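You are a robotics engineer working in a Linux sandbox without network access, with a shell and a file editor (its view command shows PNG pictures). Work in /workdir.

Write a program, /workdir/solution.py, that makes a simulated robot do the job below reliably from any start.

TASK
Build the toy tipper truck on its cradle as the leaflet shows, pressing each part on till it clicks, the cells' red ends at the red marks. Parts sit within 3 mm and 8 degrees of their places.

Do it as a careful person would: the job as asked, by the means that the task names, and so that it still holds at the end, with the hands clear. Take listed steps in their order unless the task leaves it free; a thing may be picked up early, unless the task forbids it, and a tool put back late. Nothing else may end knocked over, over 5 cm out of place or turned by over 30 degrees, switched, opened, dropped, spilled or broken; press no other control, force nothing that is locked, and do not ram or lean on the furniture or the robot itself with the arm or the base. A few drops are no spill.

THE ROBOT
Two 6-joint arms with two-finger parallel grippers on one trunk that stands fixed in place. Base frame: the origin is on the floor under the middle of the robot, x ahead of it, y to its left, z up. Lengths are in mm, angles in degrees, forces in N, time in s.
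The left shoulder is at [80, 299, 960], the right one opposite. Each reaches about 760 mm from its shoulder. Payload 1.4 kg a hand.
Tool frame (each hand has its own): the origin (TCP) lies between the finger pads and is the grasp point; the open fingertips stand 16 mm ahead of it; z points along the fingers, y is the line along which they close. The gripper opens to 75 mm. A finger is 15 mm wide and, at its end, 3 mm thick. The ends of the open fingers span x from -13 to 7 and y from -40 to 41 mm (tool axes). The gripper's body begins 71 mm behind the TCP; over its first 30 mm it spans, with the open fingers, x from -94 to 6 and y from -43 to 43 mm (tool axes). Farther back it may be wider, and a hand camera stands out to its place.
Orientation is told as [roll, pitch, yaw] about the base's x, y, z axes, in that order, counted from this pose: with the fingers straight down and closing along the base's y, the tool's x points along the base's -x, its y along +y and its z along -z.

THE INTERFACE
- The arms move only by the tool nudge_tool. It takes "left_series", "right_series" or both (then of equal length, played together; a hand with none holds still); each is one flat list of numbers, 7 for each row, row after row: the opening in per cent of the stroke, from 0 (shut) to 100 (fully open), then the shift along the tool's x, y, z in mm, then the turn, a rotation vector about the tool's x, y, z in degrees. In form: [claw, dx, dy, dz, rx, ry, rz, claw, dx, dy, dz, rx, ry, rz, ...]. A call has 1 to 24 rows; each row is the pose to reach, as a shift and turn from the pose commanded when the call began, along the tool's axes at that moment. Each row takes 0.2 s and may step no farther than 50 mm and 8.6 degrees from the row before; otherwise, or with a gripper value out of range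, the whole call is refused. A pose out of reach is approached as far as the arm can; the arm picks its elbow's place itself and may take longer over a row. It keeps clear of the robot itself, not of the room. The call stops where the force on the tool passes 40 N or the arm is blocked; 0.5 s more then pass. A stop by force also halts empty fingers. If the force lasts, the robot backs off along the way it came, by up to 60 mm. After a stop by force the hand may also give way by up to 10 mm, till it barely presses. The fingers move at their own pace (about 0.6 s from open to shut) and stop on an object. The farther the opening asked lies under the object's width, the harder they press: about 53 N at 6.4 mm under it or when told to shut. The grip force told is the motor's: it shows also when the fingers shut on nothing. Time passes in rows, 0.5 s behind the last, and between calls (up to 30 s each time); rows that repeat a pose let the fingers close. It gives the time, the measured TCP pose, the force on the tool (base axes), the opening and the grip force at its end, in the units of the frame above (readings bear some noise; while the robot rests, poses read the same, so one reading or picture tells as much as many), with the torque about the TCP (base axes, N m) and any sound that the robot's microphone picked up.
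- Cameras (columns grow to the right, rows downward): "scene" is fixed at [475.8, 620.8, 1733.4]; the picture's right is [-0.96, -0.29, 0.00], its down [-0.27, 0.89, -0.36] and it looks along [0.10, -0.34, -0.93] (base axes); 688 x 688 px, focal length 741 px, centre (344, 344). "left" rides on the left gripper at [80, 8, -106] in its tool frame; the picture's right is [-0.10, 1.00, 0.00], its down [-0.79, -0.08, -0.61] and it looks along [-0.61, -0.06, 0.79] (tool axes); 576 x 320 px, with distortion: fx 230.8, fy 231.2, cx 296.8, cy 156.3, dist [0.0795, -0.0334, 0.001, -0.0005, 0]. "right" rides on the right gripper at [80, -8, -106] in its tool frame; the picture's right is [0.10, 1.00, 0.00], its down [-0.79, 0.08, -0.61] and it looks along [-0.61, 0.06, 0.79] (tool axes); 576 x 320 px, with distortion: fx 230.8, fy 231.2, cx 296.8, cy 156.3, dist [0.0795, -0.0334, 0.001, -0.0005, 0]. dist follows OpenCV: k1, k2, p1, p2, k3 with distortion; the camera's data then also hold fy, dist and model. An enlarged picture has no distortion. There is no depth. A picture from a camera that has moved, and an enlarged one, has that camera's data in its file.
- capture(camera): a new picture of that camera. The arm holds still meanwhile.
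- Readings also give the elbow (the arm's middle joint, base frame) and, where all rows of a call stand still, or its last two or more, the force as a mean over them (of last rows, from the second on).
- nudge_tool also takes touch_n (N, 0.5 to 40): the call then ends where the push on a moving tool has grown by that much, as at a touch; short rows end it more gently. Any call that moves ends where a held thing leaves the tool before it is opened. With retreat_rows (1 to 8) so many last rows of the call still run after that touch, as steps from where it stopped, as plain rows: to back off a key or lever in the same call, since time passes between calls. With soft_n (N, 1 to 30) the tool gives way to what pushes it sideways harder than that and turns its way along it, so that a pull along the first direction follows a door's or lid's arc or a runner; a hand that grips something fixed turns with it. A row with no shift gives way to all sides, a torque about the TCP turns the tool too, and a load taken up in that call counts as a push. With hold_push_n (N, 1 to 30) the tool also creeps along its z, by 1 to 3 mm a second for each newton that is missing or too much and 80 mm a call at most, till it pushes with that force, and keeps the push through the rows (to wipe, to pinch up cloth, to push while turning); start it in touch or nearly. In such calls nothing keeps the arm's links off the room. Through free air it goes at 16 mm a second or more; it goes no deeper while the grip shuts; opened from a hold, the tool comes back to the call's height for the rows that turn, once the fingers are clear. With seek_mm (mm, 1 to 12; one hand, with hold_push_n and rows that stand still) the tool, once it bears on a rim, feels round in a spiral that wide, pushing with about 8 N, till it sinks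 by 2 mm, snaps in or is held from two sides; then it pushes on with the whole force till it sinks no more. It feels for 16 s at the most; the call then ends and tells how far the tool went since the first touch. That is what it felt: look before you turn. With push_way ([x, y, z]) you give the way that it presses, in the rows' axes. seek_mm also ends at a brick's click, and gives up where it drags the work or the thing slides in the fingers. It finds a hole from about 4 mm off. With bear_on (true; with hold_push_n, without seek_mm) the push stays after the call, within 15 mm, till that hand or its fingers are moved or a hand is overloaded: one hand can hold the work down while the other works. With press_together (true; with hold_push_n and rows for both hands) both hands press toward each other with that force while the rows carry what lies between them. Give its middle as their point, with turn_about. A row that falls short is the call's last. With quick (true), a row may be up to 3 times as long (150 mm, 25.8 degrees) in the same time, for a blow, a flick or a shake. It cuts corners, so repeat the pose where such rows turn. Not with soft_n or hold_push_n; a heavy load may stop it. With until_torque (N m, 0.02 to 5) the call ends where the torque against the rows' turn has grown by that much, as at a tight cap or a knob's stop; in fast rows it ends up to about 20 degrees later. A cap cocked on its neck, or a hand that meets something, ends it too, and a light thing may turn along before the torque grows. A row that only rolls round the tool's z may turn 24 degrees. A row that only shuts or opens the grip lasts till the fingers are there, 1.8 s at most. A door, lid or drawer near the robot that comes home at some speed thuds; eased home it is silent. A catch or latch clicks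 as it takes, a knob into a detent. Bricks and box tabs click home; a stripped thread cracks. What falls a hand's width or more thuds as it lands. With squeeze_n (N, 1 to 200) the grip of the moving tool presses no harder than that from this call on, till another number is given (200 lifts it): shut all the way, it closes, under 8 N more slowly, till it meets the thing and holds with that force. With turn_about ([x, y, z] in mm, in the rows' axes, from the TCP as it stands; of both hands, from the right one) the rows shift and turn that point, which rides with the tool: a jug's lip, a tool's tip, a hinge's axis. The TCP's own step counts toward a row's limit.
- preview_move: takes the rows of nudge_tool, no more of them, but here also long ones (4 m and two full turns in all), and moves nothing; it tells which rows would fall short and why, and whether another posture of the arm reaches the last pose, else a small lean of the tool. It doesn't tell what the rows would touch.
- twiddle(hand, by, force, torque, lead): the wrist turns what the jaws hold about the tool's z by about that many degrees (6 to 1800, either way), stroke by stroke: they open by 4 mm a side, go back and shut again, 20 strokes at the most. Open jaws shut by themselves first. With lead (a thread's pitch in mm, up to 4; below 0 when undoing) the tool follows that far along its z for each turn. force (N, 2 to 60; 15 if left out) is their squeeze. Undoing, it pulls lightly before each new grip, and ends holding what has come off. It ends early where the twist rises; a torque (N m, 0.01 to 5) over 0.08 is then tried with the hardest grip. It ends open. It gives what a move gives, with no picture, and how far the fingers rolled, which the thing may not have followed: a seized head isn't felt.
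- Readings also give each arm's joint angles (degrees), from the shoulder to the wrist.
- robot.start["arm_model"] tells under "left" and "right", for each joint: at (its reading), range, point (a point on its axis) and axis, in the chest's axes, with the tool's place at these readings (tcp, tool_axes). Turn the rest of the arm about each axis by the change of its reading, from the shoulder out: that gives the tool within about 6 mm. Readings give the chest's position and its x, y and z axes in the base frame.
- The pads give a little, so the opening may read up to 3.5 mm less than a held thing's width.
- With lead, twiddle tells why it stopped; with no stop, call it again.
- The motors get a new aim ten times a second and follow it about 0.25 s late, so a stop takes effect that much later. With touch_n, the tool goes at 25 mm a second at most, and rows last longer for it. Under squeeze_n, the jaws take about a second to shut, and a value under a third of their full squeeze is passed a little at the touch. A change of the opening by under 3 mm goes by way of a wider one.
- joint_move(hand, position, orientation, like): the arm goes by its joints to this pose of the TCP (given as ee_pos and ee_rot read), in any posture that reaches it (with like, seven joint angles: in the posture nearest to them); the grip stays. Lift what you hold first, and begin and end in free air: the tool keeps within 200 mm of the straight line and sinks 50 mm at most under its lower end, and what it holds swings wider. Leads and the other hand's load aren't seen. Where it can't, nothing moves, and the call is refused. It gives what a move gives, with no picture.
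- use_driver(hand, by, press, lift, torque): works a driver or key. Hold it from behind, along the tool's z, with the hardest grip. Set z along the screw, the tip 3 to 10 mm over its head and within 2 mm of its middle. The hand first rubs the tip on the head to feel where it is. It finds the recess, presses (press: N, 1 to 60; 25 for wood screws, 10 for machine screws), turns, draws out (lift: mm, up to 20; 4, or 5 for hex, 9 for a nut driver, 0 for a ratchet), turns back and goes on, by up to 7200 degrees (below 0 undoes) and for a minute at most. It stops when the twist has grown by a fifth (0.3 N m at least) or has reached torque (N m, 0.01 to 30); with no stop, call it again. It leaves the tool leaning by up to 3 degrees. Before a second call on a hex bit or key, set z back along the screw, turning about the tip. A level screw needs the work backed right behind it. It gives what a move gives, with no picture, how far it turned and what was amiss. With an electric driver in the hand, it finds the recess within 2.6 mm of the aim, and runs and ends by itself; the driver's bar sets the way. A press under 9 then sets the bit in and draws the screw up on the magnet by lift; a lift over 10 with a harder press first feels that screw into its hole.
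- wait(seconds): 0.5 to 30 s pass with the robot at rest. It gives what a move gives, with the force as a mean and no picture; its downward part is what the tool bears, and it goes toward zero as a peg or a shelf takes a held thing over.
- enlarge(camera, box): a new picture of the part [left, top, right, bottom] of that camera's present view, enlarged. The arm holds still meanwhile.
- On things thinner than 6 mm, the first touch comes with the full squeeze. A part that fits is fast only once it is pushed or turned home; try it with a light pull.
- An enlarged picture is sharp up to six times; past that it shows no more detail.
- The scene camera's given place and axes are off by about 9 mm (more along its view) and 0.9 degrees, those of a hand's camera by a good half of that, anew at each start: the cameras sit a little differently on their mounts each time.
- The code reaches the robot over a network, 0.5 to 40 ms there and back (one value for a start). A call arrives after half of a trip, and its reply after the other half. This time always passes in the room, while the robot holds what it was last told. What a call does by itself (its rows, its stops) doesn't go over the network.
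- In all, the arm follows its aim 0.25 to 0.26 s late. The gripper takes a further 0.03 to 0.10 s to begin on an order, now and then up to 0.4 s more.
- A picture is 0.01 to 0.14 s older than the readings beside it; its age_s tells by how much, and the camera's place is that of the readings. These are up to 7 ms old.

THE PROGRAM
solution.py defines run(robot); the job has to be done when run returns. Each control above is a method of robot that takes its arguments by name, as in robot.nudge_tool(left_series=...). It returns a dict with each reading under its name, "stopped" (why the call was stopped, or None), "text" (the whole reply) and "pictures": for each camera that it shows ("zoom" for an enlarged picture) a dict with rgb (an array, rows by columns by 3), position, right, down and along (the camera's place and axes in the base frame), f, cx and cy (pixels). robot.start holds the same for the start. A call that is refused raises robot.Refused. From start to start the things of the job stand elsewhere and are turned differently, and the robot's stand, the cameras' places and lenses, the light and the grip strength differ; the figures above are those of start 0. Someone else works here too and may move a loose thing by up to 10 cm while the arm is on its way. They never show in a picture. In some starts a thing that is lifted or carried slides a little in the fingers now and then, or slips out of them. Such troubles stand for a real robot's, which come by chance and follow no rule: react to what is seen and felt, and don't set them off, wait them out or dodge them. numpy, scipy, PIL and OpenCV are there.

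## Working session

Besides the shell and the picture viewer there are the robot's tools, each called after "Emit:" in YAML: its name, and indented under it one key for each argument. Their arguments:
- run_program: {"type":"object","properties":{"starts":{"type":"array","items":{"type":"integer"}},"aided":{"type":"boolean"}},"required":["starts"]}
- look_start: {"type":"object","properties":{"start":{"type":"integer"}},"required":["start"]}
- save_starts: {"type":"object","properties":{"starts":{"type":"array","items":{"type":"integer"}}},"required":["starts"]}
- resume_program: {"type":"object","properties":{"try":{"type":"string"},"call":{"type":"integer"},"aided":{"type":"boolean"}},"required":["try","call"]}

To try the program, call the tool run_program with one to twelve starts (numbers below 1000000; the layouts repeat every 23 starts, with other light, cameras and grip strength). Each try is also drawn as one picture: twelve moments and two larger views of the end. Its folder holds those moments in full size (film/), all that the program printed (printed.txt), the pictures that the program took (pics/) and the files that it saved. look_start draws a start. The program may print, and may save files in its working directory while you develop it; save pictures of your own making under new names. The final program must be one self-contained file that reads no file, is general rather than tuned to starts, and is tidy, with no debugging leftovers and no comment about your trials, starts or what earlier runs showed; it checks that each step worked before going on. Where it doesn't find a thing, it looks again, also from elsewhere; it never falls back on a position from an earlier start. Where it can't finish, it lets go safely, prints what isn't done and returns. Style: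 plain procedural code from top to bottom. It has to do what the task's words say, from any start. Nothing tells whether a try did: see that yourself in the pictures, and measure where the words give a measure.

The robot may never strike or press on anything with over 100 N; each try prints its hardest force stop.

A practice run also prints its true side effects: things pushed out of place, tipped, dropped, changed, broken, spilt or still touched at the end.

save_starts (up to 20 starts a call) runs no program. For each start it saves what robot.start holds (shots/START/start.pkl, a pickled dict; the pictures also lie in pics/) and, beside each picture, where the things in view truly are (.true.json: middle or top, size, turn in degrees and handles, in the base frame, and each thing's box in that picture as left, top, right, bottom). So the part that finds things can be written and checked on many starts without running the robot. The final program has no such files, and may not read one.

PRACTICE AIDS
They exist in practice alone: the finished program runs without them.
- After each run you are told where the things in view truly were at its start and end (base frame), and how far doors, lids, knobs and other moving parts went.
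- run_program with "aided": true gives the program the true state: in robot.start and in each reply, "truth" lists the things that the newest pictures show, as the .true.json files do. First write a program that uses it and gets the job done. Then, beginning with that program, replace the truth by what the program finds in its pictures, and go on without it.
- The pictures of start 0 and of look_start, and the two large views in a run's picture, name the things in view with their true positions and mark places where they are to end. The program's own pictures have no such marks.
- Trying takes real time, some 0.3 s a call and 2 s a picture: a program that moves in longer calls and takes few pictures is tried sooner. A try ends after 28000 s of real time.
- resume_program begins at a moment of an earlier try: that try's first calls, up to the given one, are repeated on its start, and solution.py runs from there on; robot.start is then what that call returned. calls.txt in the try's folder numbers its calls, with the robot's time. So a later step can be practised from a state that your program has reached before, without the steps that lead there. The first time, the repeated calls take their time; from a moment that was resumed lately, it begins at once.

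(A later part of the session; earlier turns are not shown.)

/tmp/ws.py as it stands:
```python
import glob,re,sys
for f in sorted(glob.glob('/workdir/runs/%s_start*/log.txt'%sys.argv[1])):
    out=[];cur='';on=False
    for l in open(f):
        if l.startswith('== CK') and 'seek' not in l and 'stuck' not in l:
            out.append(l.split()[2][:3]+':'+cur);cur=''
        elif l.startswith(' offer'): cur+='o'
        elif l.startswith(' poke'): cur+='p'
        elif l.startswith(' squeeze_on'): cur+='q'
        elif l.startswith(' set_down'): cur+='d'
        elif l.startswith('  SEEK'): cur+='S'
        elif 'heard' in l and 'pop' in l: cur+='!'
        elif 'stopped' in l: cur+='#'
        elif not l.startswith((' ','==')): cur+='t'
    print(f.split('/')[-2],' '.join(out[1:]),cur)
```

Emit:
run_program:
  starts: [211,234,257,200,201,202,203,204,205,206,207,208]
  aided: true

```text
start 211: the program ran to its end; ended at 1347 s after 961 calls; force stops 0; side effects: none; picture: runs/047_start211/film.png
truly, at the start (base frame, mm): truck chassis middle [536.0, 224.0, 765.0], turned -136.0 degrees; drive gearbox middle [508.0, 350.0, 759.0], turned -58.0 degrees; front axle middle [394.0, 270.0, 755.0], turned -54.0 degrees; truck wheel middle [439.0, 73.0, 776.0], turned -135.0 degrees; truck wheel middle [382.0, 17.0, 776.0], turned -135.0 degrees; truck wheel middle [482.0, 30.0, 776.0], turned -135.0 degrees; truck wheel middle [425.0, -26.0, 776.0], turned -135.0 degrees; pen cell middle [365.0, 169.0, 761.0], turned -135.0 degrees; pen cell middle [393.0, 142.0, 761.0], turned -135.0 degrees; battery cover middle [584.0, 433.0, 758.0], turned -148.0 degrees; truck cab middle [638.0, 330.0, 776.0], turned -133.0 degrees; roof beacon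 middle [687.0, 364.0, 756.0], turned -105.0 degrees; tipper bed middle [751.0, 303.0, 769.0], turned -145.0 degrees
truly, at the end (base frame, mm): truck chassis middle [533.0, 256.0, 769.0], turned -128.0 degrees; drive gearbox middle [566.0, 298.0, 769.0], turned -128.0 degrees; front axle middle [498.0, 211.0, 779.0], turned 52.0 degrees; truck wheel middle [498.0, 208.0, 756.0], turned -142.0 degrees; truck wheel middle [383.0, 15.0, 776.0], turned -135.0 degrees; truck wheel middle [543.0, 330.0, 770.0], turned -128.0 degrees; truck wheel middle [425.0, -26.0, 776.0], turned -135.0 degrees; pen cell middle [537.0, 243.0, 770.0], turned -127.0 degrees; pen cell middle [520.0, 256.0, 769.0], turned 52.0 degrees; battery cover middle [528.0, 250.0, 769.0], turned -128.0 degrees; truck cab middle [391.0, 280.0, 776.0], turned -135.0 degrees; roof beacon middle [687.0, 364.0, 756.0], turned -105.0 degrees; tipper bed middle [751.0, 303.0, 769.0], turned -145.0 degrees
[529] wheel: the truck doesn't show as it should
[534] wheel: the truck doesn't show as it should
[539] wheel: the truck doesn't show as it should
[577] wheel: the truck doesn't show as it should
[582] wheel: the truck doesn't show as it should
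[587] wheel: the truck doesn't show as it should
[624] wheel: the truck doesn't show as it should
[629] wheel: the truck doesn't show as it should
[634] wheel: the truck doesn't show as it should
[673] wheel: the truck doesn't show as it should
[678] wheel: the truck doesn't show as it should
[683] wheel: the truck doesn't show as it should
[720] wheel: the truck doesn't show as it should
[725] wheel: the truck doesn't show as it should
[730] wheel: the truck doesn't show as it should
[770] wheel: the truck doesn't show as it should
[775] wheel: the truck doesn't show as it should
[780] wheel: the truck doesn't show as it should
[823] cab: the truck doesn't show as it should
[828] cab: the truck doesn't show as it should
[833] cab: the truck doesn't show as it should
[877] cab: the truck doesn't show as it should
[882] cab: the truck doesn't show as it should
[887] cab: the truck doesn't show as it should
[929] cab: the truck doesn't show as it should
[934] cab: the truck doesn't show as it should
[939] cab: the truck doesn't show as it should
[961] Not fitted: axle, wheel, wheel, cab, bed, beacon

start 234: the program ran to its end; ended at 1662 s after 995 calls; force stops 0; side effects: none; picture: runs/047_start234/film.png
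truly, at the start (base frame, mm): truck chassis middle [536.0, 224.0, 765.0], turned -136.0 degrees; drive gearbox middle [508.0, 350.0, 759.0], turned -58.0 degrees; front axle middle [394.0, 270.0, 755.0], turned -54.0 degrees; truck wheel middle [439.0, 73.0, 776.0], turned -135.0 degrees; truck wheel middle [382.0, 17.0, 776.0], turned -135.0 degrees; truck wheel middle [482.0, 30.0, 776.0], turned -135.0 degrees; truck wheel middle [425.0, -26.0, 776.0], turned -135.0 degrees; pen cell middle [365.0, 169.0, 761.0], turned -135.0 degrees; pen cell middle [393.0, 142.0, 761.0], turned -135.0 degrees; battery cover middle [584.0, 433.0, 758.0], turned -148.0 degrees; truck cab middle [638.0, 330.0, 776.0], turned -133.0 degrees; roof beacon middle [687.0, 364.0, 756.0], turned -105.0 degrees; tipper bed middle [751.0, 303.0, 769.0], turned -145.0 degrees
truly, at the end (base frame, mm): truck chassis middle [465.0, 215.0, 775.0], turned -77.0 degrees; drive gearbox middle [453.0, 267.0, 767.0], turned -76.0 degrees; front axle middle [478.0, 159.0, 774.0], turned 103.0 degrees; truck wheel middle [494.0, 136.0, 756.0], turned -99.0 degrees; truck wheel middle [374.0, 25.0, 776.0], turned 44.0 degrees; truck wheel middle [655.0, 290.0, 756.0], turned -115.0 degrees; truck wheel middle [425.0, -26.0, 776.0], turned -135.0 degrees; pen cell middle [456.0, 205.0, 774.0], turned -77.0 degrees; pen cell middle [477.0, 210.0, 775.0], turned 104.0 degrees; battery cover middle [467.0, 208.0, 776.0], turned -76.0 degrees; truck cab middle [406.0, 272.0, 788.0], turned -137.0 degrees; roof beacon middle [692.0, 383.0, 756.0], turned -58.0 degrees; tipper bed middle [751.0, 303.0, 769.0], turned -145.0 degrees
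[502] wheel: the truck doesn't show as it should
[507] wheel: the truck doesn't show as it should
[512] wheel: the truck doesn't show as it should
[552] wheel: the truck doesn't show as it should
[557] wheel: the truck doesn't show as it should
[562] wheel: the truck doesn't show as it should
[599] wheel: the truck doesn't show as it should
[604] wheel: the truck doesn't show as it should
[609] wheel: the truck doesn't show as it should
[647] wheel: the truck doesn't show as it should
[652] wheel: the truck doesn't show as it should
[657] wheel: the truck doesn't show as it should
[694] wheel: the truck doesn't show as it should
[699] wheel: the truck doesn't show as it should
[738] wheel: the truck doesn't show as it should
[743] wheel: the truck doesn't show as it should
[748] wheel: the truck doesn't show as it should
[788] cab: the cab isn't where it was
[837] cab: the fingers didn't close on the cab
[844] cab: the cab isn't where it was
[899] cab: the cab isn't where it was
[921] cab: the cab isn't where it was
[944] cab: the cab isn't where it was
[965] cab: the cab isn't where it was
[987] cab: the cab isn't where it was
[989] FAILED cab TimeoutError('cap')
[996] Not fitted: axle, gearbox, wheel, wheel, cab, bed, beacon

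start 257: the program ran to its end; ended at 1174 s after 787 calls; force stops 0; side effects: none; picture: runs/047_start257/film.png
truly, at the start (base frame, mm): truck chassis middle [536.0, 224.0, 765.0], turned -136.0 degrees; drive gearbox middle [508.0, 350.0, 759.0], turned -57.0 degrees; front axle middle [394.0, 270.0, 755.0], turned -53.0 degrees; truck wheel middle [439.0, 73.0, 776.0], turned -135.0 degrees; truck wheel middle [382.0, 17.0, 776.0], turned -135.0 degrees; truck wheel middle [482.0, 30.0, 776.0], turned -135.0 degrees; truck wheel middle [425.0, -26.0, 776.0], turned -135.0 degrees; pen cell middle [365.0, 169.0, 761.0], turned -135.0 degrees; pen cell middle [393.0, 142.0, 761.0], turned -135.0 degrees; battery cover middle [584.0, 433.0, 758.0], turned -148.0 degrees; truck cab middle [638.0, 331.0, 776.0], turned -133.0 degrees; roof beacon middle [687.0, 364.0, 756.0], turned -105.0 degrees; tipper bed middle [751.0, 303.0, 769.0], turned -145.0 degrees
truly, at the end (base frame, mm): truck chassis middle [599.0, 175.0, 805.0], turned -134.0 degrees; drive gearbox middle [636.0, 213.0, 803.0], turned -135.0 degrees; front axle middle [559.0, 134.0, 798.0], turned 46.0 degrees; truck wheel middle [533.0, 160.0, 798.0], turned -134.0 degrees; truck wheel middle [618.0, 248.0, 798.0], turned -135.0 degrees; truck wheel middle [676.0, 171.0, 770.0], turned -137.0 degrees; truck wheel middle [785.0, 268.0, 770.0], turned -136.0 degrees; pen cell middle [365.0, 169.0, 761.0], turned -135.0 degrees; pen cell middle [393.0, 142.0, 761.0], turned -135.0 degrees; battery cover middle [594.0, 169.0, 805.0], turned -133.0 degrees; truck cab middle [638.0, 331.0, 776.0], turned -133.0 degrees; roof beacon middle [687.0, 364.0, 756.0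], turned -105.0 degrees; tipper bed middle [751.0, 303.0, 769.0], turned -145.0 degrees
[516] FAILED wheel TimeoutError('cap')
[782] FAILED wheel TimeoutError('cap')
[789] Not fitted: cell, cell, wheel, wheel, cab, bed, beacon

start 200: the program ran to its end; ended at 973 s after 692 calls; force stops 0; side effects: none; picture: runs/047_start200/film.png
truly, at the start (base frame, mm): truck chassis middle [553.0, 248.0, 765.0], turned -137.0 degrees; drive gearbox middle [476.0, 342.0, 759.0], turned -42.0 degrees; front axle middle [400.0, 283.0, 755.0], turned -50.0 degrees; truck wheel middle [439.0, 73.0, 776.0], turned -135.0 degrees; truck wheel middle [382.0, 17.0, 776.0], turned -135.0 degrees; truck wheel middle [482.0, 30.0, 776.0], turned -135.0 degrees; truck wheel middle [425.0, -26.0, 776.0], turned -135.0 degrees; pen cell middle [365.0, 169.0, 761.0], turned -135.0 degrees; pen cell middle [393.0, 142.0, 761.0], turned -135.0 degrees; battery cover middle [639.0, 440.0, 758.0], turned -149.0 degrees; truck cab middle [678.0, 366.0, 776.0], turned -129.0 degrees; roof beacon middle [723.0, 422.0, 756.0], turned -117.0 degrees; tipper bed middle [780.0, 334.0, 769.0], turned -136.0 degrees
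truly, at the end (base frame, mm): truck chassis middle [599.0, 175.0, 805.0], turned -135.0 degrees; drive gearbox middle [637.0, 213.0, 803.0], turned -135.0 degrees; front axle middle [558.0, 135.0, 798.0], turned 45.0 degrees; truck wheel middle [532.0, 161.0, 798.0], turned -135.0 degrees; truck wheel middle [619.0, 247.0, 798.0], turned -135.0 degrees; truck wheel middle [671.0, 195.0, 798.0], turned -135.0 degrees; truck wheel middle [585.0, 109.0, 798.0], turned -135.0 degrees; pen cell middle [365.0, 169.0, 761.0], turned -135.0 degrees; pen cell middle [393.0, 142.0, 761.0], turned -135.0 degrees; battery cover middle [594.0, 170.0, 805.0], turned -135.0 degrees; truck cab middle [555.0, 132.0, 834.0], turned -135.0 degrees; roof beacon middle [723.0, 422.0, 756.0], turned -117.0 degrees; tipper bed middle [623.0, 198.0, 837.0], turned -135.0 degrees
[96] FORCED ASKEW [-4.2 -0.5 -2.7]
[227] FORCED ASKEW [4.9 2.  2.8]
[301] FORCED ASKEW [ 4.  -0.3  1.2]
[544] FORCED ASKEW [4.4 2.5 1. ]
[683] FORCED ASKEW [-5.1  1.2 -2.3]
[692] Not fitted: cell, cell, beacon

start 201: the program ran to its end; ended at 921 s after 583 calls; force stops 0; side effects: tk chassis is still touched; picture: runs/047_start201/film.png
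truly, at the start (base frame, mm): truck chassis middle [534.0, 254.0, 765.0], turned -132.0 degrees; drive gearbox middle [518.0, 372.0, 759.0], turned -59.0 degrees; front axle middle [456.0, 312.0, 755.0], turned -52.0 degrees; truck wheel middle [439.0, 73.0, 776.0], turned -135.0 degrees; truck wheel middle [382.0, 17.0, 776.0], turned -135.0 degrees; truck wheel middle [482.0, 30.0, 776.0], turned -135.0 degrees; truck wheel middle [425.0, -26.0, 776.0], turned -135.0 degrees; pen cell middle [365.0, 169.0, 761.0], turned -135.0 degrees; pen cell middle [393.0, 142.0, 761.0], turned -135.0 degrees; battery cover middle [624.0, 442.0, 758.0], turned -161.0 degrees; truck cab middle [671.0, 361.0, 776.0], turned -131.0 degrees; roof beacon middle [743.0, 401.0, 756.0], turned -120.0 degrees; tipper bed middle [779.0, 342.0, 769.0], turned -133.0 degrees
truly, at the end (base frame, mm): truck chassis middle [534.0, 207.0, 1060.0], turned -128.0 degrees; drive gearbox middle [568.0, 248.0, 1059.0], turned -128.0 degrees; front axle middle [501.0, 161.0, 1051.0], turned 52.0 degrees; truck wheel middle [473.0, 183.0, 1040.0], turned 51.0 degrees; truck wheel middle [382.0, 17.0, 776.0], turned -135.0 degrees; truck wheel middle [604.0, 234.0, 1066.0], turned -128.0 degrees; truck wheel middle [425.0, -26.0, 776.0], turned -135.0 degrees; pen cell middle [365.0, 169.0, 761.0], turned -135.0 degrees; pen cell middle [393.0, 142.0, 761.0], turned -135.0 degrees; battery cover middle [624.0, 442.0, 758.0], turned -161.0 degrees; truck cab middle [671.0, 361.0, 776.0], turned -131.0 degrees; roof beacon middle [743.0, 401.0, 756.0], turned -120.0 degrees; tipper bed middle [779.0, 342.0, 769.0], turned -133.0 degrees; truck leaflet middle [729.0, 49.0, 881.0], turned -135.0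 degrees
[207] FORCED DROP wheel seat at [ 59.3 -53.4  50.2]
[209] wheel: the wheel left the fingers
[262] wheel: the fingers didn't close on the wheel
[269] wheel: the wheel isn't where it was
[391] FORCED DROP wheel above at [-60.7  55.9  56.5]
[393] wheel: the wheel left the fingers
[449] wheel: the fingers didn't close on the wheel
[569] the hand can't reach there
[573] the hand can't reach there
[577] the hand can't reach there
[581] FAILED wheel Trouble("the hand can't reach there")
[583] the hand can't reach there
[583] Not fitted: cell, cell, cover, wheel, wheel, cab, bed, beacon

start 202: the program ran to its end; ended at 1346 s after 873 calls; force stops 0; side effects: none; picture: runs/047_start202/film.png
truly, at the start (base frame, mm): truck chassis middle [527.0, 249.0, 765.0], turned -135.0 degrees; drive gearbox middle [504.0, 330.0, 759.0], turned -44.0 degrees; front axle middle [442.0, 274.0, 755.0], turned -50.0 degrees; truck wheel middle [439.0, 73.0, 776.0], turned -135.0 degrees; truck wheel middle [382.0, 17.0, 776.0], turned -135.0 degrees; truck wheel middle [482.0, 30.0, 776.0], turned -135.0 degrees; truck wheel middle [425.0, -26.0, 776.0], turned -135.0 degrees; pen cell middle [365.0, 169.0, 761.0], turned -135.0 degrees; pen cell middle [393.0, 142.0, 761.0], turned -135.0 degrees; battery cover middle [602.0, 422.0, 758.0], turned -125.0 degrees; truck cab middle [683.0, 359.0, 776.0], turned -136.0 degrees; roof beacon middle [718.0, 430.0, 756.0], turned -125.0 degrees; tipper bed middle [753.0, 312.0, 769.0], turned -131.0 degrees
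truly, at the end (base frame, mm): truck chassis middle [599.0, 175.0, 805.0], turned -134.0 degrees; drive gearbox middle [636.0, 213.0, 803.0], turned -134.0 degrees; front axle middle [449.0, 222.0, 755.0], turned -75.0 degrees; truck wheel middle [507.0, 181.0, 756.0], turned 16.0 degrees; truck wheel middle [535.0, 160.0, 770.0], turned 46.0 degrees; truck wheel middle [671.0, 195.0, 798.0], turned -134.0 degrees; truck wheel middle [425.0, -26.0, 776.0], turned -135.0 degrees; pen cell middle [365.0, 169.0, 761.0], turned -135.0 degrees; pen cell middle [393.0, 142.0, 761.0], turned -135.0 degrees; battery cover middle [602.0, 422.0, 758.0], turned -125.0 degrees; truck cab middle [683.0, 359.0, 776.0], turned -136.0 degrees; roof beacon middle [718.0, 430.0, 756.0], turned -125.0 degrees; tipper bed middle [753.0, 312.0, 769.0], turned -131.0 degrees
[108] axle: the axle left the fingers
[312] FAILED axle TimeoutError('cap')
[395] FORCED DROP wheel above at [ 62.7 -60.3  54.7]
[397] wheel: the wheel left the fingers
[597] FAILED wheel TimeoutError('cap')
[704] FORCED DROP wheel seat at [ 59.1 -53.2  50.2]
[869] FAILED wheel TimeoutError('cap')
[876] Not fitted: axle, cell, cell, cover, wheel, wheel, wheel, cab, bed, beacon

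start 203: the program ran to its end; ended at 1188 s after 749 calls; force stops 0; side effects: none; picture: runs/047_start203/film.png
truly, at the start (base frame, mm): truck chassis middle [530.0, 225.0, 765.0], turned -133.0 degrees; drive gearbox middle [491.0, 321.0, 759.0], turned -62.0 degrees; front axle middle [432.0, 240.0, 755.0], turned -71.0 degrees; truck wheel middle [439.0, 73.0, 776.0], turned -135.0 degrees; truck wheel middle [382.0, 17.0, 776.0], turned -135.0 degrees; truck wheel middle [482.0, 30.0, 776.0], turned -135.0 degrees; truck wheel middle [425.0, -26.0, 776.0], turned -135.0 degrees; pen cell middle [365.0, 169.0, 761.0], turned -135.0 degrees; pen cell middle [393.0, 142.0, 761.0], turned -135.0 degrees; battery cover middle [590.0, 446.0, 758.0], turned -121.0 degrees; truck cab middle [658.0, 347.0, 776.0], turned -144.0 degrees; roof beacon middle [750.0, 463.0, 756.0], turned -145.0 degrees; tipper bed middle [742.0, 299.0, 769.0], turned -135.0 degrees
truly, at the end (base frame, mm): truck chassis middle [598.0, 164.0, 811.0], turned -160.0 degrees; drive gearbox middle [649.0, 181.0, 810.0], turned -160.0 degrees; front axle middle [545.0, 143.0, 803.0], turned 19.0 degrees; truck wheel middle [534.0, 178.0, 795.0], turned -123.0 degrees; truck wheel middle [383.0, 17.0, 776.0], turned 45.0 degrees; truck wheel middle [439.0, 73.0, 776.0], turned -135.0 degrees; truck wheel middle [425.0, -26.0, 776.0], turned -135.0 degrees; pen cell middle [365.0, 169.0, 761.0], turned -135.0 degrees; pen cell middle [393.0, 142.0, 761.0], turned -135.0 degrees; battery cover middle [590.0, 446.0, 758.0], turned -121.0 degrees; truck cab middle [658.0, 347.0, 776.0], turned -144.0 degrees; roof beacon middle [750.0, 463.0, 756.0], turned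 -145.0 degrees; tipper bed middle [742.0, 299.0, 769.0], turned -135.0 degrees
[220] FORCED DROP wheel way at [125.2 -41.2  88.2]
[222] wheel: the wheel left the fingers
[320] FORCED DROP wheel way at [64.  62.2 95.7]
[322] wheel: the wheel left the fingers
[419] wheel: the truck doesn't show as it should
[424] wheel: the truck doesn't show as it should
[429] wheel: the truck doesn't show as it should
[461] the chassis isn't where it was
[487] wheel: the truck doesn't show as it should
[492] wheel: the truck doesn't show as it should
[497] wheel: the truck doesn't show as it should
[518] FAILED wheel TimeoutError('cap')
[543] the chassis isn't where it was
[584] the chassis was moved
[614] FORCED DROP wheel near at [-47.7 -66.   62.5]
[616] wheel: the wheel left the fingers
[698] wheel: the truck isn't in its place
[703] wheel: the truck isn't in its place
[708] wheel: the truck isn't in its place
[744] FAILED wheel TimeoutError('cap')
[751] Not fitted: cell, cell, cover, wheel, wheel, wheel, cab, bed, beacon

start 204: the program ran to its end; ended at 215 s after 131 calls; force stops 0; side effects: none; picture: runs/047_start204/film.png
truly, at the start (base frame, mm): truck chassis middle [525.0, 215.0, 765.0], turned -136.0 degrees; drive gearbox middle [497.0, 328.0, 759.0], turned -19.0 degrees; front axle middle [412.0, 270.0, 755.0], turned -49.0 degrees; truck wheel middle [439.0, 73.0, 776.0], turned -135.0 degrees; truck wheel middle [382.0, 17.0, 776.0], turned -135.0 degrees; truck wheel middle [482.0, 30.0, 776.0], turned -135.0 degrees; truck wheel middle [425.0, -26.0, 776.0], turned -135.0 degrees; pen cell middle [365.0, 169.0, 761.0], turned -135.0 degrees; pen cell middle [393.0, 142.0, 761.0], turned -135.0 degrees; battery cover middle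 [605.0, 342.0, 758.0], turned -128.0 degrees; truck cab middle [692.0, 366.0, 776.0], turned -130.0 degrees; roof beacon middle [587.0, 407.0, 756.0], turned -108.0 degrees; tipper bed middle [768.0, 317.0, 769.0], turned -122.0 degrees
truly, at the end (base frame, mm): truck chassis middle [521.0, 215.0, 763.0], turned -146.0 degrees; drive gearbox middle [493.0, 332.0, 759.0], turned -17.0 degrees; front axle middle [412.0, 270.0, 755.0], turned -49.0 degrees; truck wheel middle [439.0, 73.0, 776.0], turned -135.0 degrees; truck wheel middle [382.0, 17.0, 776.0], turned -135.0 degrees; truck wheel middle [482.0, 30.0, 776.0], turned -135.0 degrees; truck wheel middle [425.0, -26.0, 776.0], turned -135.0 degrees; pen cell middle [365.0, 169.0, 761.0], turned -135.0 degrees; pen cell middle [393.0, 142.0, 761.0], turned -135.0 degrees; battery cover middle [605.0, 342.0, 758.0], turned -128.0 degrees; truck cab middle [692.0, 366.0, 776.0], turned -130.0 degrees; roof beacon middle [587.0, 407.0, 756.0], turned -108.0 degrees; tipper bed middle [768.0, 317.0, 769.0], turned -122.0 degrees
[64] FORCED DROP chassis way at [ 15.6 -40.2  91.4]
[66] chassis: the chassis left the fingers
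[99] chassis: the chassis doesn't show in the fingers
[105] chassis: the chassis doesn't show in the fingers
[111] chassis: the chassis doesn't show in the fingers
[129] FAILED chassis ValueError('need at least one array to concatenate')
[131] Not fitted: chassis, axle, gearbox, cell, cell, cover, wheel, wheel, wheel, wheel, cab, bed, beacon

start 205: the program ran to its end; ended at 1323 s after 794 calls; force stops 0; side effects: tk cab on the floor; picture: runs/047_start205/film.png
truly, at the start (base frame, mm): truck chassis middle [532.0, 237.0, 765.0], turned -143.0 degrees; drive gearbox middle [491.0, 338.0, 759.0], turned -66.0 degrees; front axle middle [422.0, 264.0, 755.0], turned -21.0 degrees; truck wheel middle [439.0, 73.0, 776.0], turned -135.0 degrees; truck wheel middle [382.0, 17.0, 776.0], turned -135.0 degrees; truck wheel middle [482.0, 30.0, 776.0], turned -135.0 degrees; truck wheel middle [425.0, -26.0, 776.0], turned -135.0 degrees; pen cell middle [365.0, 169.0, 761.0], turned -135.0 degrees; pen cell middle [393.0, 142.0, 761.0], turned -135.0 degrees; battery cover middle [581.0, 408.0, 758.0], turned -154.0 degrees; truck cab middle [694.0, 377.0, 776.0], turned -145.0 degrees; roof beacon middle [678.0, 438.0, 756.0], turned -120.0 degrees; tipper bed middle [786.0, 312.0, 769.0], turned -139.0 degrees
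truly, at the end (base frame, mm): truck chassis middle [599.0, 175.0, 805.0], turned -135.0 degrees; drive gearbox middle [491.0, 338.0, 759.0], turned -66.0 degrees; front axle middle [559.0, 135.0, 798.0], turned 44.0 degrees; truck wheel middle [439.0, 73.0, 776.0], turned -135.0 degrees; truck wheel middle [382.0, 17.0, 776.0], turned -135.0 degrees; truck wheel middle [482.0, 30.0, 776.0], turned -135.0 degrees; truck wheel middle [425.0, -26.0, 776.0], turned -135.0 degrees; pen cell middle [365.0, 169.0, 761.0], turned -135.0 degrees; pen cell middle [393.0, 142.0, 761.0], turned -135.0 degrees; battery cover middle [424.0, 266.0, 758.0], turned -171.0 degrees; truck cab middle [732.0, 88.0, 25.0], turned 25.0 degrees; roof beacon middle [678.0, 438.0, 756.0], turned -120.0 degrees; tipper bed middle [620.0, 262.0, 777.0], turned -146.0 degrees
[71] FORCED DROP chassis near at [ 13.8 -23.3  83.9]
[73] chassis: the chassis left the fingers
[105] chassis: the fingers didn't close on the chassis
[112] chassis: the chassis isn't where it was
[200] FORCED DROP axle above at [62.2 -1.5 74.5]
[202] axle: the axle left the fingers
[250] FORCED DROP cab way at [-64.4 -19.2  97.2]
[252] cab: the cab left the fingers
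[284] cab: the hand can't reach there
[286] cab: the hand can't reach there
[288] cab: the hand can't reach there
[290] cab: the hand can't reach there
[292] cab: the hand can't reach there
[294] cab: the hand can't reach there
[296] cab: the hand can't reach there
[298] cab: the hand can't reach there
[300] cab: the hand can't reach there
[302] cab: the hand can't reach there
[304] cab: the hand can't reach there
[306] cab: the hand can't reach there
[308] cab: the hand can't reach there
[310] cab: the hand can't reach there
[312] cab: the hand can't reach there
[314] cab: the hand can't reach there
[316] cab: the hand can't reach there
[318] cab: the hand can't reach there
[320] cab: the hand can't reach there
[322] cab: the hand can't reach there
[324] cab: the hand can't reach there
[326] cab: the hand can't reach there
[327] FAILED cab Trouble("the cab can't be fitted")
[379] FORCED DROP bed way at [-14.3 -39.2 108.2]
[381] bed: the bed left the fingers
[411] bed: the bed was moved
[426] bed: the bed was moved
[464] bed: the fingers didn't close on the bed
[501] bed: the fingers didn't close on the bed
[538] bed: the fingers didn't close on the bed
[553] FAILED bed TimeoutError('cap')
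[563] FAILED beacon AttributeError("'NoneType' object has no attribute 'pose'")
[585] FORCED DROP cover way at [-78.2 -80.9  84.1]
[587] cover: the cover left the fingers
[728] cover: the cover isn't where it was
[784] cover: the cover isn't where it was
[789] FAILED cover TimeoutError('cap')
[796] Not fitted: gearbox, cell, cell, cover, wheel, wheel, wheel, wheel, cab, bed, beacon

start 206: the program ran to its end; ended at 1217 s after 698 calls; force stops 0; side effects: none; picture: runs/047_start206/film.png
truly, at the start (base frame, mm): truck chassis middle [523.0, 221.0, 765.0], turned -143.0 degrees; drive gearbox middle [531.0, 360.0, 759.0], turned -53.0 degrees; front axle middle [462.0, 288.0, 755.0], turned -66.0 degrees; truck wheel middle [439.0, 73.0, 776.0], turned -135.0 degrees; truck wheel middle [382.0, 17.0, 776.0], turned -135.0 degrees; truck wheel middle [482.0, 30.0, 776.0], turned -135.0 degrees; truck wheel middle [425.0, -26.0, 776.0], turned -135.0 degrees; pen cell middle [365.0, 169.0, 761.0], turned -135.0 degrees; pen cell middle [393.0, 142.0, 761.0], turned -135.0 degrees; battery cover middle [607.0, 410.0, 758.0], turned -123.0 degrees; truck cab middle [670.0, 340.0, 776.0], turned -131.0 degrees; roof beacon middle [737.0, 310.0, 756.0], turned -161.0 degrees; tipper bed middle [795.0, 379.0, 769.0], turned -135.0 degrees
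truly, at the end (base frame, mm): truck chassis middle [599.0, 175.0, 805.0], turned -134.0 degrees; drive gearbox middle [636.0, 213.0, 803.0], turned -134.0 degrees; front axle middle [559.0, 134.0, 798.0], turned 46.0 degrees; truck wheel middle [439.0, 73.0, 776.0], turned -135.0 degrees; truck wheel middle [382.0, 17.0, 776.0], turned -135.0 degrees; truck wheel middle [482.0, 30.0, 776.0], turned -135.0 degrees; truck wheel middle [425.0, -26.0, 776.0], turned -135.0 degrees; pen cell middle [586.0, 177.0, 804.0], turned -135.0 degrees; pen cell middle [499.0, 127.0, 773.0], turned -144.0 degrees; battery cover middle [593.0, 168.0, 820.0], turned -135.0 degrees; truck cab middle [556.0, 130.0, 834.0], turned -134.0 degrees; roof beacon middle [737.0, 310.0, 756.0], turned -161.0 degrees; tipper bed middle [795.0, 379.0, 769.0], turned -135.0 degrees
[64] FORCED DROP chassis above at [ 4.8 -2.5 78.2]
[66] chassis: the chassis left the fingers
[132] FORCED DROP axle near at [ 76.  -25.7  87.3]
[134] axle: the axle left the fingers
[234] FORCED DROP gearbox above at [-48.3  -3.1  77.2]
[236] gearbox: the gearbox left the fingers
[281] FORCED DROP cell above at [ 10.  -12.8  83. ]
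[283] cell: the cell left the fingers
[375] FORCED DROP cell way at [100.3 -37.6  96.7]
[377] cell: the cell left the fingers
[397] cell: the hand can't reach there
[404] cell: the hand can't reach there
[407] cell: the hand can't get at the cell
[410] cell: the hand can't get at the cell
[413] cell: the hand can't get at the cell
[417] FAILED cell TimeoutError('stuck')
[444] FORCED DROP cover near at [ 29.4 -19.   93. ]
[446] cover: the cover left the fingers
[472] cover: the fingers didn't close on the cover
[479] cover: the cover isn't where it was
[548] cover: the cover isn't where it was
[643] FAILED cover TimeoutError('cap')
[668] FORCED DROP cab above at [ 67.7  -1.9 106.6]
[670] cab: the cab left the fingers
[699] Not fitted: cell, cover, wheel, wheel, wheel, wheel, bed, beacon

start 207: the program ran to its end; ended at 1361 s after 763 calls; force stops 0; side effects: tk cell0 on the floor; picture: runs/047_start207/film.png
truly, at the start (base frame, mm): truck chassis middle [546.0, 263.0, 765.0], turned -135.0 degrees; drive gearbox middle [512.0, 330.0, 759.0], turned -40.0 degrees; front axle middle [423.0, 254.0, 755.0], turned -51.0 degrees; truck wheel middle [439.0, 73.0, 776.0], turned -135.0 degrees; truck wheel middle [382.0, 17.0, 776.0], turned -135.0 degrees; truck wheel middle [482.0, 30.0, 776.0], turned -135.0 degrees; truck wheel middle [425.0, -26.0, 776.0], turned -135.0 degrees; pen cell middle [365.0, 169.0, 761.0], turned -135.0 degrees; pen cell middle [393.0, 142.0, 761.0], turned -135.0 degrees; battery cover middle [600.0, 417.0, 758.0], turned -133.0 degrees; truck cab middle [681.0, 368.0, 776.0], turned -128.0 degrees; roof beacon middle [770.0, 439.0, 756.0], turned -136.0 degrees; tipper bed middle [786.0, 354.0,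 769.0], turned -135.0 degrees
truly, at the end (base frame, mm): truck chassis middle [390.0, 174.0, 773.0], turned -133.0 degrees; drive gearbox middle [422.0, 220.0, 775.0], turned -130.0 degrees; front axle middle [351.0, 133.0, 771.0], turned 47.0 degrees; truck wheel middle [439.0, 73.0, 776.0], turned -135.0 degrees; truck wheel middle [382.0, 17.0, 776.0], turned -135.0 degrees; truck wheel middle [482.0, 30.0, 776.0], turned -135.0 degrees; truck wheel middle [425.0, -26.0, 776.0], turned -135.0 degrees; pen cell middle [203.0, 506.0, 7.0], turned -62.0 degrees; pen cell middle [378.0, 176.0, 774.0], turned -134.0 degrees; battery cover middle [600.0, 417.0, 758.0], turned -133.0 degrees; truck cab middle [681.0, 368.0, 776.0], turned -128.0 degrees; roof beacon middle [770.0, 439.0, 756.0], turned -136.0 degrees; tipper bed middle [786.0, 354.0, 769.0], turned -135.0 degrees
[106] FORCED DROP axle way at [ 57.9 -98.1  89.4]
[108] axle: the axle left the fingers
[211] FORCED DROP gearbox near at [-47.6 -23.   86.7]
[213] gearbox: the gearbox left the fingers
[238] gearbox: the hand can't get at the gearbox
[241] gearbox: the hand can't get at the gearbox
[244] gearbox: the hand can't get at the gearbox
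[248] FAILED gearbox TimeoutError('stuck')
[273] FORCED DROP cell near at [ 17.2 -30.6  90.8]
[275] cell: the cell left the fingers
[307] FAILED cell Trouble("the cell can't be found")
[335] FORCED DROP cell seat at [  6.8 -10.5  72.4]
[337] cell: the cell left the fingers
[365] cell: the truck doesn't show as it should
[377] cell: the truck doesn't show as it should
[382] cell: the truck doesn't show as it should
[427] cell: the truck doesn't show as it should
[432] cell: the truck doesn't show as it should
[443] cell: the truck doesn't show as it should
[467] cell: the cell isn't where it was
[492] cell: the cell isn't where it was
[513] cell: the cell isn't where it was
[533] FAILED cell TimeoutError('cap')
[547] cover: the cover isn't where it was
[567] cover: the cover isn't where it was
[587] cover: the cover isn't where it was
[607] cover: the cover isn't where it was
[627] cover: the cover isn't where it was
[647] cover: the cover isn't where it was
[667] cover: the cover isn't where it was
[687] cover: the cover isn't where it was
[707] cover: the cover isn't where it was
[727] cover: the cover isn't where it was
[747] cover: the cover isn't where it was
[759] FAILED cover TimeoutError('cap')
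[765] Not fitted: gearbox, cell, cell, cover, wheel, wheel, wheel, wheel, cab, bed, beacon

start 208: the program ran to its end; ended at 1356 s after 844 calls; force stops 0; side effects: none; picture: runs/047_start208/film.png
truly, at the start (base frame, mm): truck chassis middle [530.0, 239.0, 765.0], turned -133.0 degrees; drive gearbox middle [504.0, 343.0, 759.0], turned -53.0 degrees; front axle middle [421.0, 239.0, 755.0], turned -37.0 degrees; truck wheel middle [439.0, 73.0, 776.0], turned -135.0 degrees; truck wheel middle [382.0, 17.0, 776.0], turned -135.0 degrees; truck wheel middle [482.0, 30.0, 776.0], turned -135.0 degrees; truck wheel middle [425.0, -26.0, 776.0], turned -135.0 degrees; pen cell middle [361.0, 164.0, 761.0], turned -135.0 degrees; pen cell middle [393.0, 142.0, 761.0], turned -135.0 degrees; battery cover middle [557.0, 410.0, 758.0], turned -126.0 degrees; truck cab middle [684.0, 372.0, 776.0], turned -135.0 degrees; roof beacon middle [760.0, 419.0, 756.0], turned -170.0 degrees; tipper bed middle [755.0, 322.0, 769.0], turned -133.0 degrees
truly, at the end (base frame, mm): truck chassis middle [599.0, 175.0, 805.0], turned -134.0 degrees; drive gearbox middle [636.0, 213.0, 803.0], turned -134.0 degrees; front axle middle [421.0, 239.0, 755.0], turned -37.0 degrees; truck wheel middle [513.0, 189.0, 756.0], turned 82.0 degrees; truck wheel middle [382.0, 17.0, 776.0], turned -135.0 degrees; truck wheel middle [482.0, 30.0, 776.0], turned -135.0 degrees; truck wheel middle [425.0, -26.0, 776.0], turned -135.0 degrees; pen cell middle [361.0, 164.0, 761.0], turned -135.0 degrees; pen cell middle [393.0, 142.0, 761.0], turned -135.0 degrees; battery cover middle [594.0, 169.0, 805.0], turned -134.0 degrees; truck cab middle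 [556.0, 130.0, 834.0], turned -134.0 degrees; roof beacon middle [539.0, 52.0, 756.0], turned -133.0 degrees; tipper bed middle [622.0, 199.0, 837.0], turned -134.0 degrees
[130] FORCED DROP gearbox way at [-54.3 -94.8  85.1]
[132] gearbox: the gearbox left the fingers
[252] FORCED DROP cab lift at [-196.7  -84.5   47.9]
[254] cab: the cab left the fingers
[319] FORCED DROP bed lift at [-207.8    3.1   37.9]
[321] bed: the bed left the fingers
[434] FORCED DROP beacon way at [-99.5  -7.7 124.7]
[436] beacon: the beacon left the fingers
[460] beacon: the beacon isn't where it was
[484] beacon: the beacon isn't where it was
[509] beacon: the beacon isn't where it was
[559] beacon: the truck doesn't show as it should
[575] beacon: the truck doesn't show as it should
[613] FAILED beacon TimeoutError('cap')
[640] FORCED DROP wheel way at [122.8 -47.5  90.8]
[642] wheel: the wheel left the fingers
[727] wheel: the truck doesn't show as it should
[735] wheel: the truck doesn't show as it should
[743] wheel: the truck doesn't show as it should
[786] wheel: the hand can't reach there
[839] FAILED wheel TimeoutError('cap')
[846] Not fitted: axle, cell, cell, wheel, wheel, wheel, wheel, beacon
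```

```bash
cd /workdir; python3 /tmp/ws.py 047; for s in 211 234; do echo "#### $s"; grep -v '^  o' runs/047_start$s/log.txt | sed -n '/CK wheel1 /,$p' | cut -c1-190 | head -62; done
```

```text
047_start200 cha:o axl:top gea:dop cov:to whe:to whe:o! whe:o whe:o cab:to bed:do tt
047_start201 cha:o axl:o gea:do whe:ottSttSddo whe:ttStdo tttttt
047_start202 cha:o axl:#tSoppddopp gea:tdo whe:ttSoooSddoS whe:to whe:otoSddo tt
047_start203 cha:o axl:op gea:do whe:ttSdo whe:ttSddtttd whe:ttttd whe:tttttSddtttd whe: tt
047_start204 cha:ttStttd tttt
047_start205 cha:ttSttSdo axl:ttSp cab:ttStttttttttttttttttttttt bed:tdttSttttt bea:t cov:tttttSooooooodtSdt tt
047_start206 cha:ttSo axl:ttSop gea:dttSp cel:ttSo cel:dttSttttt cov:tttSttSdtSoooo cab:tttSp t
047_start207 cha:o axl:ttSop gea:dttSttt cel:tttS cel:tottStttd cel:tttd cel:tStStS cov:ttStStStStStStStStStSt tt
047_start208 cha:o gea:dttSdo cov:o cab:ttSo bed:ttSdo bea:ttStStStStotoo whe:tttSdottt whe:tqS tt
047_start211 cha:ooo axl:op gea:dop cel:o cel:do cov:o whe:o whe:oo whe:!tttd whe:tttd whe:tttd whe:tttd whe:tttd whe:tttd cab:tttd cab:tttd cab:tttd t
047_start234 cha:o axl:op gea:dop cel:op cel:do cov:o whe:o whe:o whe:!tttd whe:tttd whe:tttd whe:tttd whe:t!td whe:tttd cab:tSttSdtStStStSt tt
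047_start257 cha:o axl:op gea:dop cov:o whe:o whe:ooooooodo whe:to whe:o#o#o#o# tt
#### 211
== CK wheel1 call 421 clock 585.6 real 1029
 pose_askew[425] no 
 choose_grip[426] wheel at [189.2  18.9  27.5] h 0 up [0. 0. 1.]: N [-0. -4. -5.] az 90 tilt 40 lie None 
 grasp[431] False width 59.5  9s
 choose_grip[431] wheel at [191.   21.   27.5] h -180 up [ 0. -0.  1.]: N [ 0.  -5.5 -3. ] az -90 tilt 54 lie None 
 grasp[441] True width 42.7 in hand [ 1.8  0.   0.7 -0.   0.6 -0. ] q [ 27.3  41.6 113.9 -23.9  74.5 -11.5] 15s
 offer[461] 18 calls aside [0. 0. 0.] miss [ 0.8  0.2 -0.7  0.1 -0.1 -0.3] q [  4.   71.7  42.8  22.7  58.4 -29. ] 53s
 press[465] F [ 0.  -3.  -0.3] off [-1.  -3.5  0.6 -0.7 -0.4  0.3] 
 press[466] F [ 0.  -6.  -0.6] off [-0.8 -0.6 -0.6 -0.3  0.1  0.3] 
 press[467] F [  0. -10.  -1.] off [-0.9 -1.  -1.3 -0.5  0.   0.3] 
 press_home[467] clicked False 
 how_far_out[468] 11.0 
 offer[493] 22 calls aside [-0.3  0.   1.3] miss [-0.4  0.4  0.   0.3  0.1 -0.1] q [  4.4  69.3  48.3  20.2  60.  -29.7] 75s
 press[496] F [ 0.  -3.  -0.3] off [-0.4 -2.6 -2.1 -0.7 -0.5  0.1] 
  [497] heard: snap
 press[497] F [ 0.  -6.  -0.6] off [-0.8 -6.1 -1.6 -0.9 -0.8  0.4] 
 press_home[497] clicked True 
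 let_go[502] opening 49 9s
  TRUE chassis [ 1.8 -6.5 53.   0. ] 16 [('wheel', '[ 58.2 -33.9  -4.    1. ]', 105), ('wheel', '[-62.7  37.5  24.    2. ]', 75)]
== CK wheel2 call 503 clock 705.1 real 1241
  [505] heard: pop
 pose_askew[508] no 
 find_loose[511] LOOSE ['axle'] 
 choose_grip[512] wheel at [269.7 -41.7  27.5] h -0 up [0. 0. 1.]: N [-0. -4. -5.] az 90 tilt 36 lie None 
 grasp[522] True width 42.6 in hand [ 0.2 -0.   0.6  0.  -0.2 -0. ] q [ 38.7  31.6 116.7   2.4  86.3  -6.1] 18s
wheel: the truck doesn't show as it should
wheel: the truck doesn't show as it should
wheel: the truck doesn't show as it should
 go_in[550] off [-0.5  0.3  3.7] 
 press[551] F [ 0.  0. -2.] off [-1.2  0.1  3.3  0.   0.1  0.2] 
 let_go[554] opening 57 
 lower_to[554] [278.5 -33.7  27.5  -0.5  -0.1  -0.7] 19s
 set_down[554] (0, 0) tool N [275.6 -35.   69.3] az 90 tilt 37 32s
  TRUE chassis [ -12.3 -106.     4.     9. ] 175 []
== CK wheel2_555 call 555 clock 776.3 real 1355
 pose_askew[559] no 
 choose_grip[560] wheel at [278.5 -33.7  27.5] h -1 up [ 0. -0.  1.]: N [-0. -4. -5.] az 90 tilt 36 lie None 
 grasp[570] True width 42.2 in hand [-0.7 -0.   0.8  0.  -0.5 -0. ] q [ 38.6  31.3 118.    0.4  85.8  -6.5] 22s
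wheel: the truck doesn't show as it should
wheel: the truck doesn't show as it should
wheel: the truck doesn't show as it should
 go_in[597] off [ 0.8 -0.2  3.7] 
 press[598] F [ 0.  0. -2.] off [ 0.6 -0.3  3.6  0.   0.2 -0. ] 
 let_go[601] opening 56 
 lower_to[601] [278.5 -33.7  27.5  -0.5  -0.1  -0.7] 18s
 set_down[601] (0, 0) tool N [278.  -37.8  68.3] az 90 tilt 37 30s
  TRUE chassis [ -12.3 -106.     4.     9. ] 175 []
== CK wheel2_602 call 602 clock 839.4 real 1469
 pose_askew[606] no 
 choose_grip[607] wheel at [278.5 -33.7  27.5] h -1 up [ 0. -0.  1.]: N [-0. -4. -5.] az 90 tilt 36 lie None 
 grasp[617] True width 42.5 in hand [ 0.7 -0.   1.   0.  -0.3 -0. ] q [ 38.7  31.8 116.2   2.9  86.   -6.4] 19s
wheel: the truck doesn't show as it should
wheel: the truck doesn't show as it should
wheel: the truck doesn't show as it should
 go_in[643] off [0.6 0.5 3.6] 
 press[644] F [ 0.  0. -2.] off [-0.   0.3  3.4 -0.   0.1  0.2] 
 let_go[647] opening 56 
 lower_to[647] [278.5 -33.7  27.5  -0.5  -0.1  -0.7] 14s
 set_down[647] (0, 0) tool N [276.2 -33.5  70.4] az 90 tilt 36 23s
  TRUE chassis [ -12.3 -106.     4.     9. ] 175 []
== CK wheel2_648 call 648 clock 902.9 real 1575
 pose_askew[652] no 
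#### 234
== CK wheel1 call 420 clock 608.1 real 1092
 pose_askew[424] no 
 choose_grip[425] wheel at [189.2  19.1  27.5] h 0 up [0. 0. 1.]: N [-0. -4. -5.] az 90 tilt 40 lie None 
 grasp[430] False width 59.5  9s
 choose_grip[430] wheel at [190.3  21.5  27.5] h -180 up [ 0. -0.  1.]: N [ 0.  -5.5 -3. ] az -90 tilt 56 lie None 
 grasp[439] True width 42.5 in hand [ 1.3 -0.   0.5 -0.   0.3  0. ] q [ 27.3  42.  115.4 -27.5  74.3 -10.7] 14s
 offer[462] 21 calls aside [0. 0. 0.] miss [-1.1  1.8  0.9  0.3 -0.   0. ] q [  2.8  67.5  55.3  12.3  55.  -26. ] 64s
 press[464] F [ 0.  -3.  -0.3] off [-1.2 -3.4 -0.7 -0.3 -0.1  0.4] 
 press[465] F [ 0.  -6.  -0.6] off [-1.6 -2.2 -0.3 -0.6 -0.1  0.4] 
  [466] heard: snap
 press[466] F [  0. -10.  -1.] off [-1.8 -2.  -1.1 -0.8  0.2  0.2] 
 press_home[466] clicked True 
 let_go[471] opening 48 9s
  TRUE chassis [ 1.1 -5.9 52.   1. ] 14 [('wheel', '[ 59.  -34.9  -3.   -0. ]', 104), ('wheel', '[-61.4  37.9  23.    1. ]', 76)]
== CK wheel2 call 472 clock 681.7 real 1215
  [474] heard: pop
 pose_askew[477] no 13s
 find_loose[480] LOOSE ['gearbox'] 9s
 choose_grip[481] wheel at [269.8 -41.5  27.5] h -0 up [0. 0. 1.]: N [-0. -4. -5.] az 90 tilt 36 lie None 
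 grasp[496] True width 42.7 in hand [-3.1 -0.  -0.7  0.  -0.2 -0. ] q [ 38.6  31.8 117.6   1.2  86.3  -6.4] 30s
wheel: the truck doesn't show as it should
wheel: the truck doesn't show as it should
wheel: the truck doesn't show as it should
 go_in[522] off [ 1.1 -0.1  6.3] 
 press[523] F [ 0.  0. -2.] off [ 1.4 -0.1  5.8  0.3  0.2  0.1] 
 let_go[526] opening 56 
 lower_to[526] [269.8 -41.4  27.5   0.    0.   -0. ] 19s
 set_down[526] (0, 0) tool N [270.4 -43.9  69. ] az 90 tilt 37 30s
  TRUE chassis [-20.5 -91.3  18.  -28. ] 51 [('wheel', '[-62.5  28.5  42.    4. ]', 39)]
== CK wheel2_527 call 527 clock 759.1 real 1356
 pose_askew[531] no 
 choose_grip[532] wheel at [269.8 -41.5  27.5] h -0 up [0. 0. 1.]: N [-0. -4. -5.] az 90 tilt 36 lie None 
 grasp[546] True width 42.8 in hand [-2.3 -0.  -0.9  0.  -0.1 -0. ] q [ 37.8  30.6 119.6   0.6  83.6  -9.7] 28s
wheel: the truck doesn't show as it should
wheel: the truck doesn't show as it should
wheel: the truck doesn't show as it should
 go_in[572] off [0.1 0.4 6.5] 
 press[573] F [ 0.  0. -2.] off [-0.4  0.3  6.1  0.3  0.1 -0. ] 
 let_go[576] opening 57 
 lower_to[576] [269.8 -41.4  27.5   0.    0.   -0. ] 21s
 set_down[576] (0, 0) tool N [270.3 -43.4  70.2] az 90 tilt 38 34s
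  TRUE chassis [-22.7 -89.3  18.  -26. ] 51 [('wheel', '[-62.1  28.8  42.    4. ]', 39)]
== CK wheel2_577 call 577 clock 831.5 real 1490
 pose_askew[581] no 
 choose_grip[582] wheel at [269.8 -41.5  27.5] h -0 up [0. 0. 1.]: N [-0. -4. -5.] az 90 tilt 36 lie None 
 grasp[593] True width 42.2 in hand [ 0.9 -0.   1.4  0.  -0.  -0. ] q [ 38.5  30.2 119.1   1.5  85.1  -8.4] 22s
wheel: the truck doesn't show as it should
wheel: the truck doesn't show as it should
wheel: the truck doesn't show as it should
 go_in[618] off [ 0.4 -0.7  6.7] 
 press[619] F [ 0.  0. -2.] off [ 0.4 -0.8  6.3  0.3  0.2 -0.1] 
 let_go[622] opening 56 
 lower_to[622] [269.8 -41.4  27.5   0.    0.   -0. ] 15s
 set_down[622] (0, 0) tool N [267.9 -44.7  73.9] az 90 tilt 37 24s
  TRUE chassis [-22.1 -84.6  18.  -22. ] 51 [('wheel', '[-61.9  28.7  42.    3. ]', 39)]
== CK wheel2_623 call 623 clock 897.5 real 1607
 pose_askew[627] no 
 pose_askew[630] no 
 choose_grip[631] wheel at [269.8 -41.5  27.5] h -0 up [0. 0. 1.]: N [-0. -4. -5.] az 90 tilt 36 lie None 
 grasp[641] True width 42.6 in hand [-0.6 -0.   1.6  0.  -0.3 -0. ] q [ 37.8  30.  119.7   1.4  83.6 -10. ] 19s
wheel: the truck doesn't show as it should
wheel: the truck doesn't show as it should
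```

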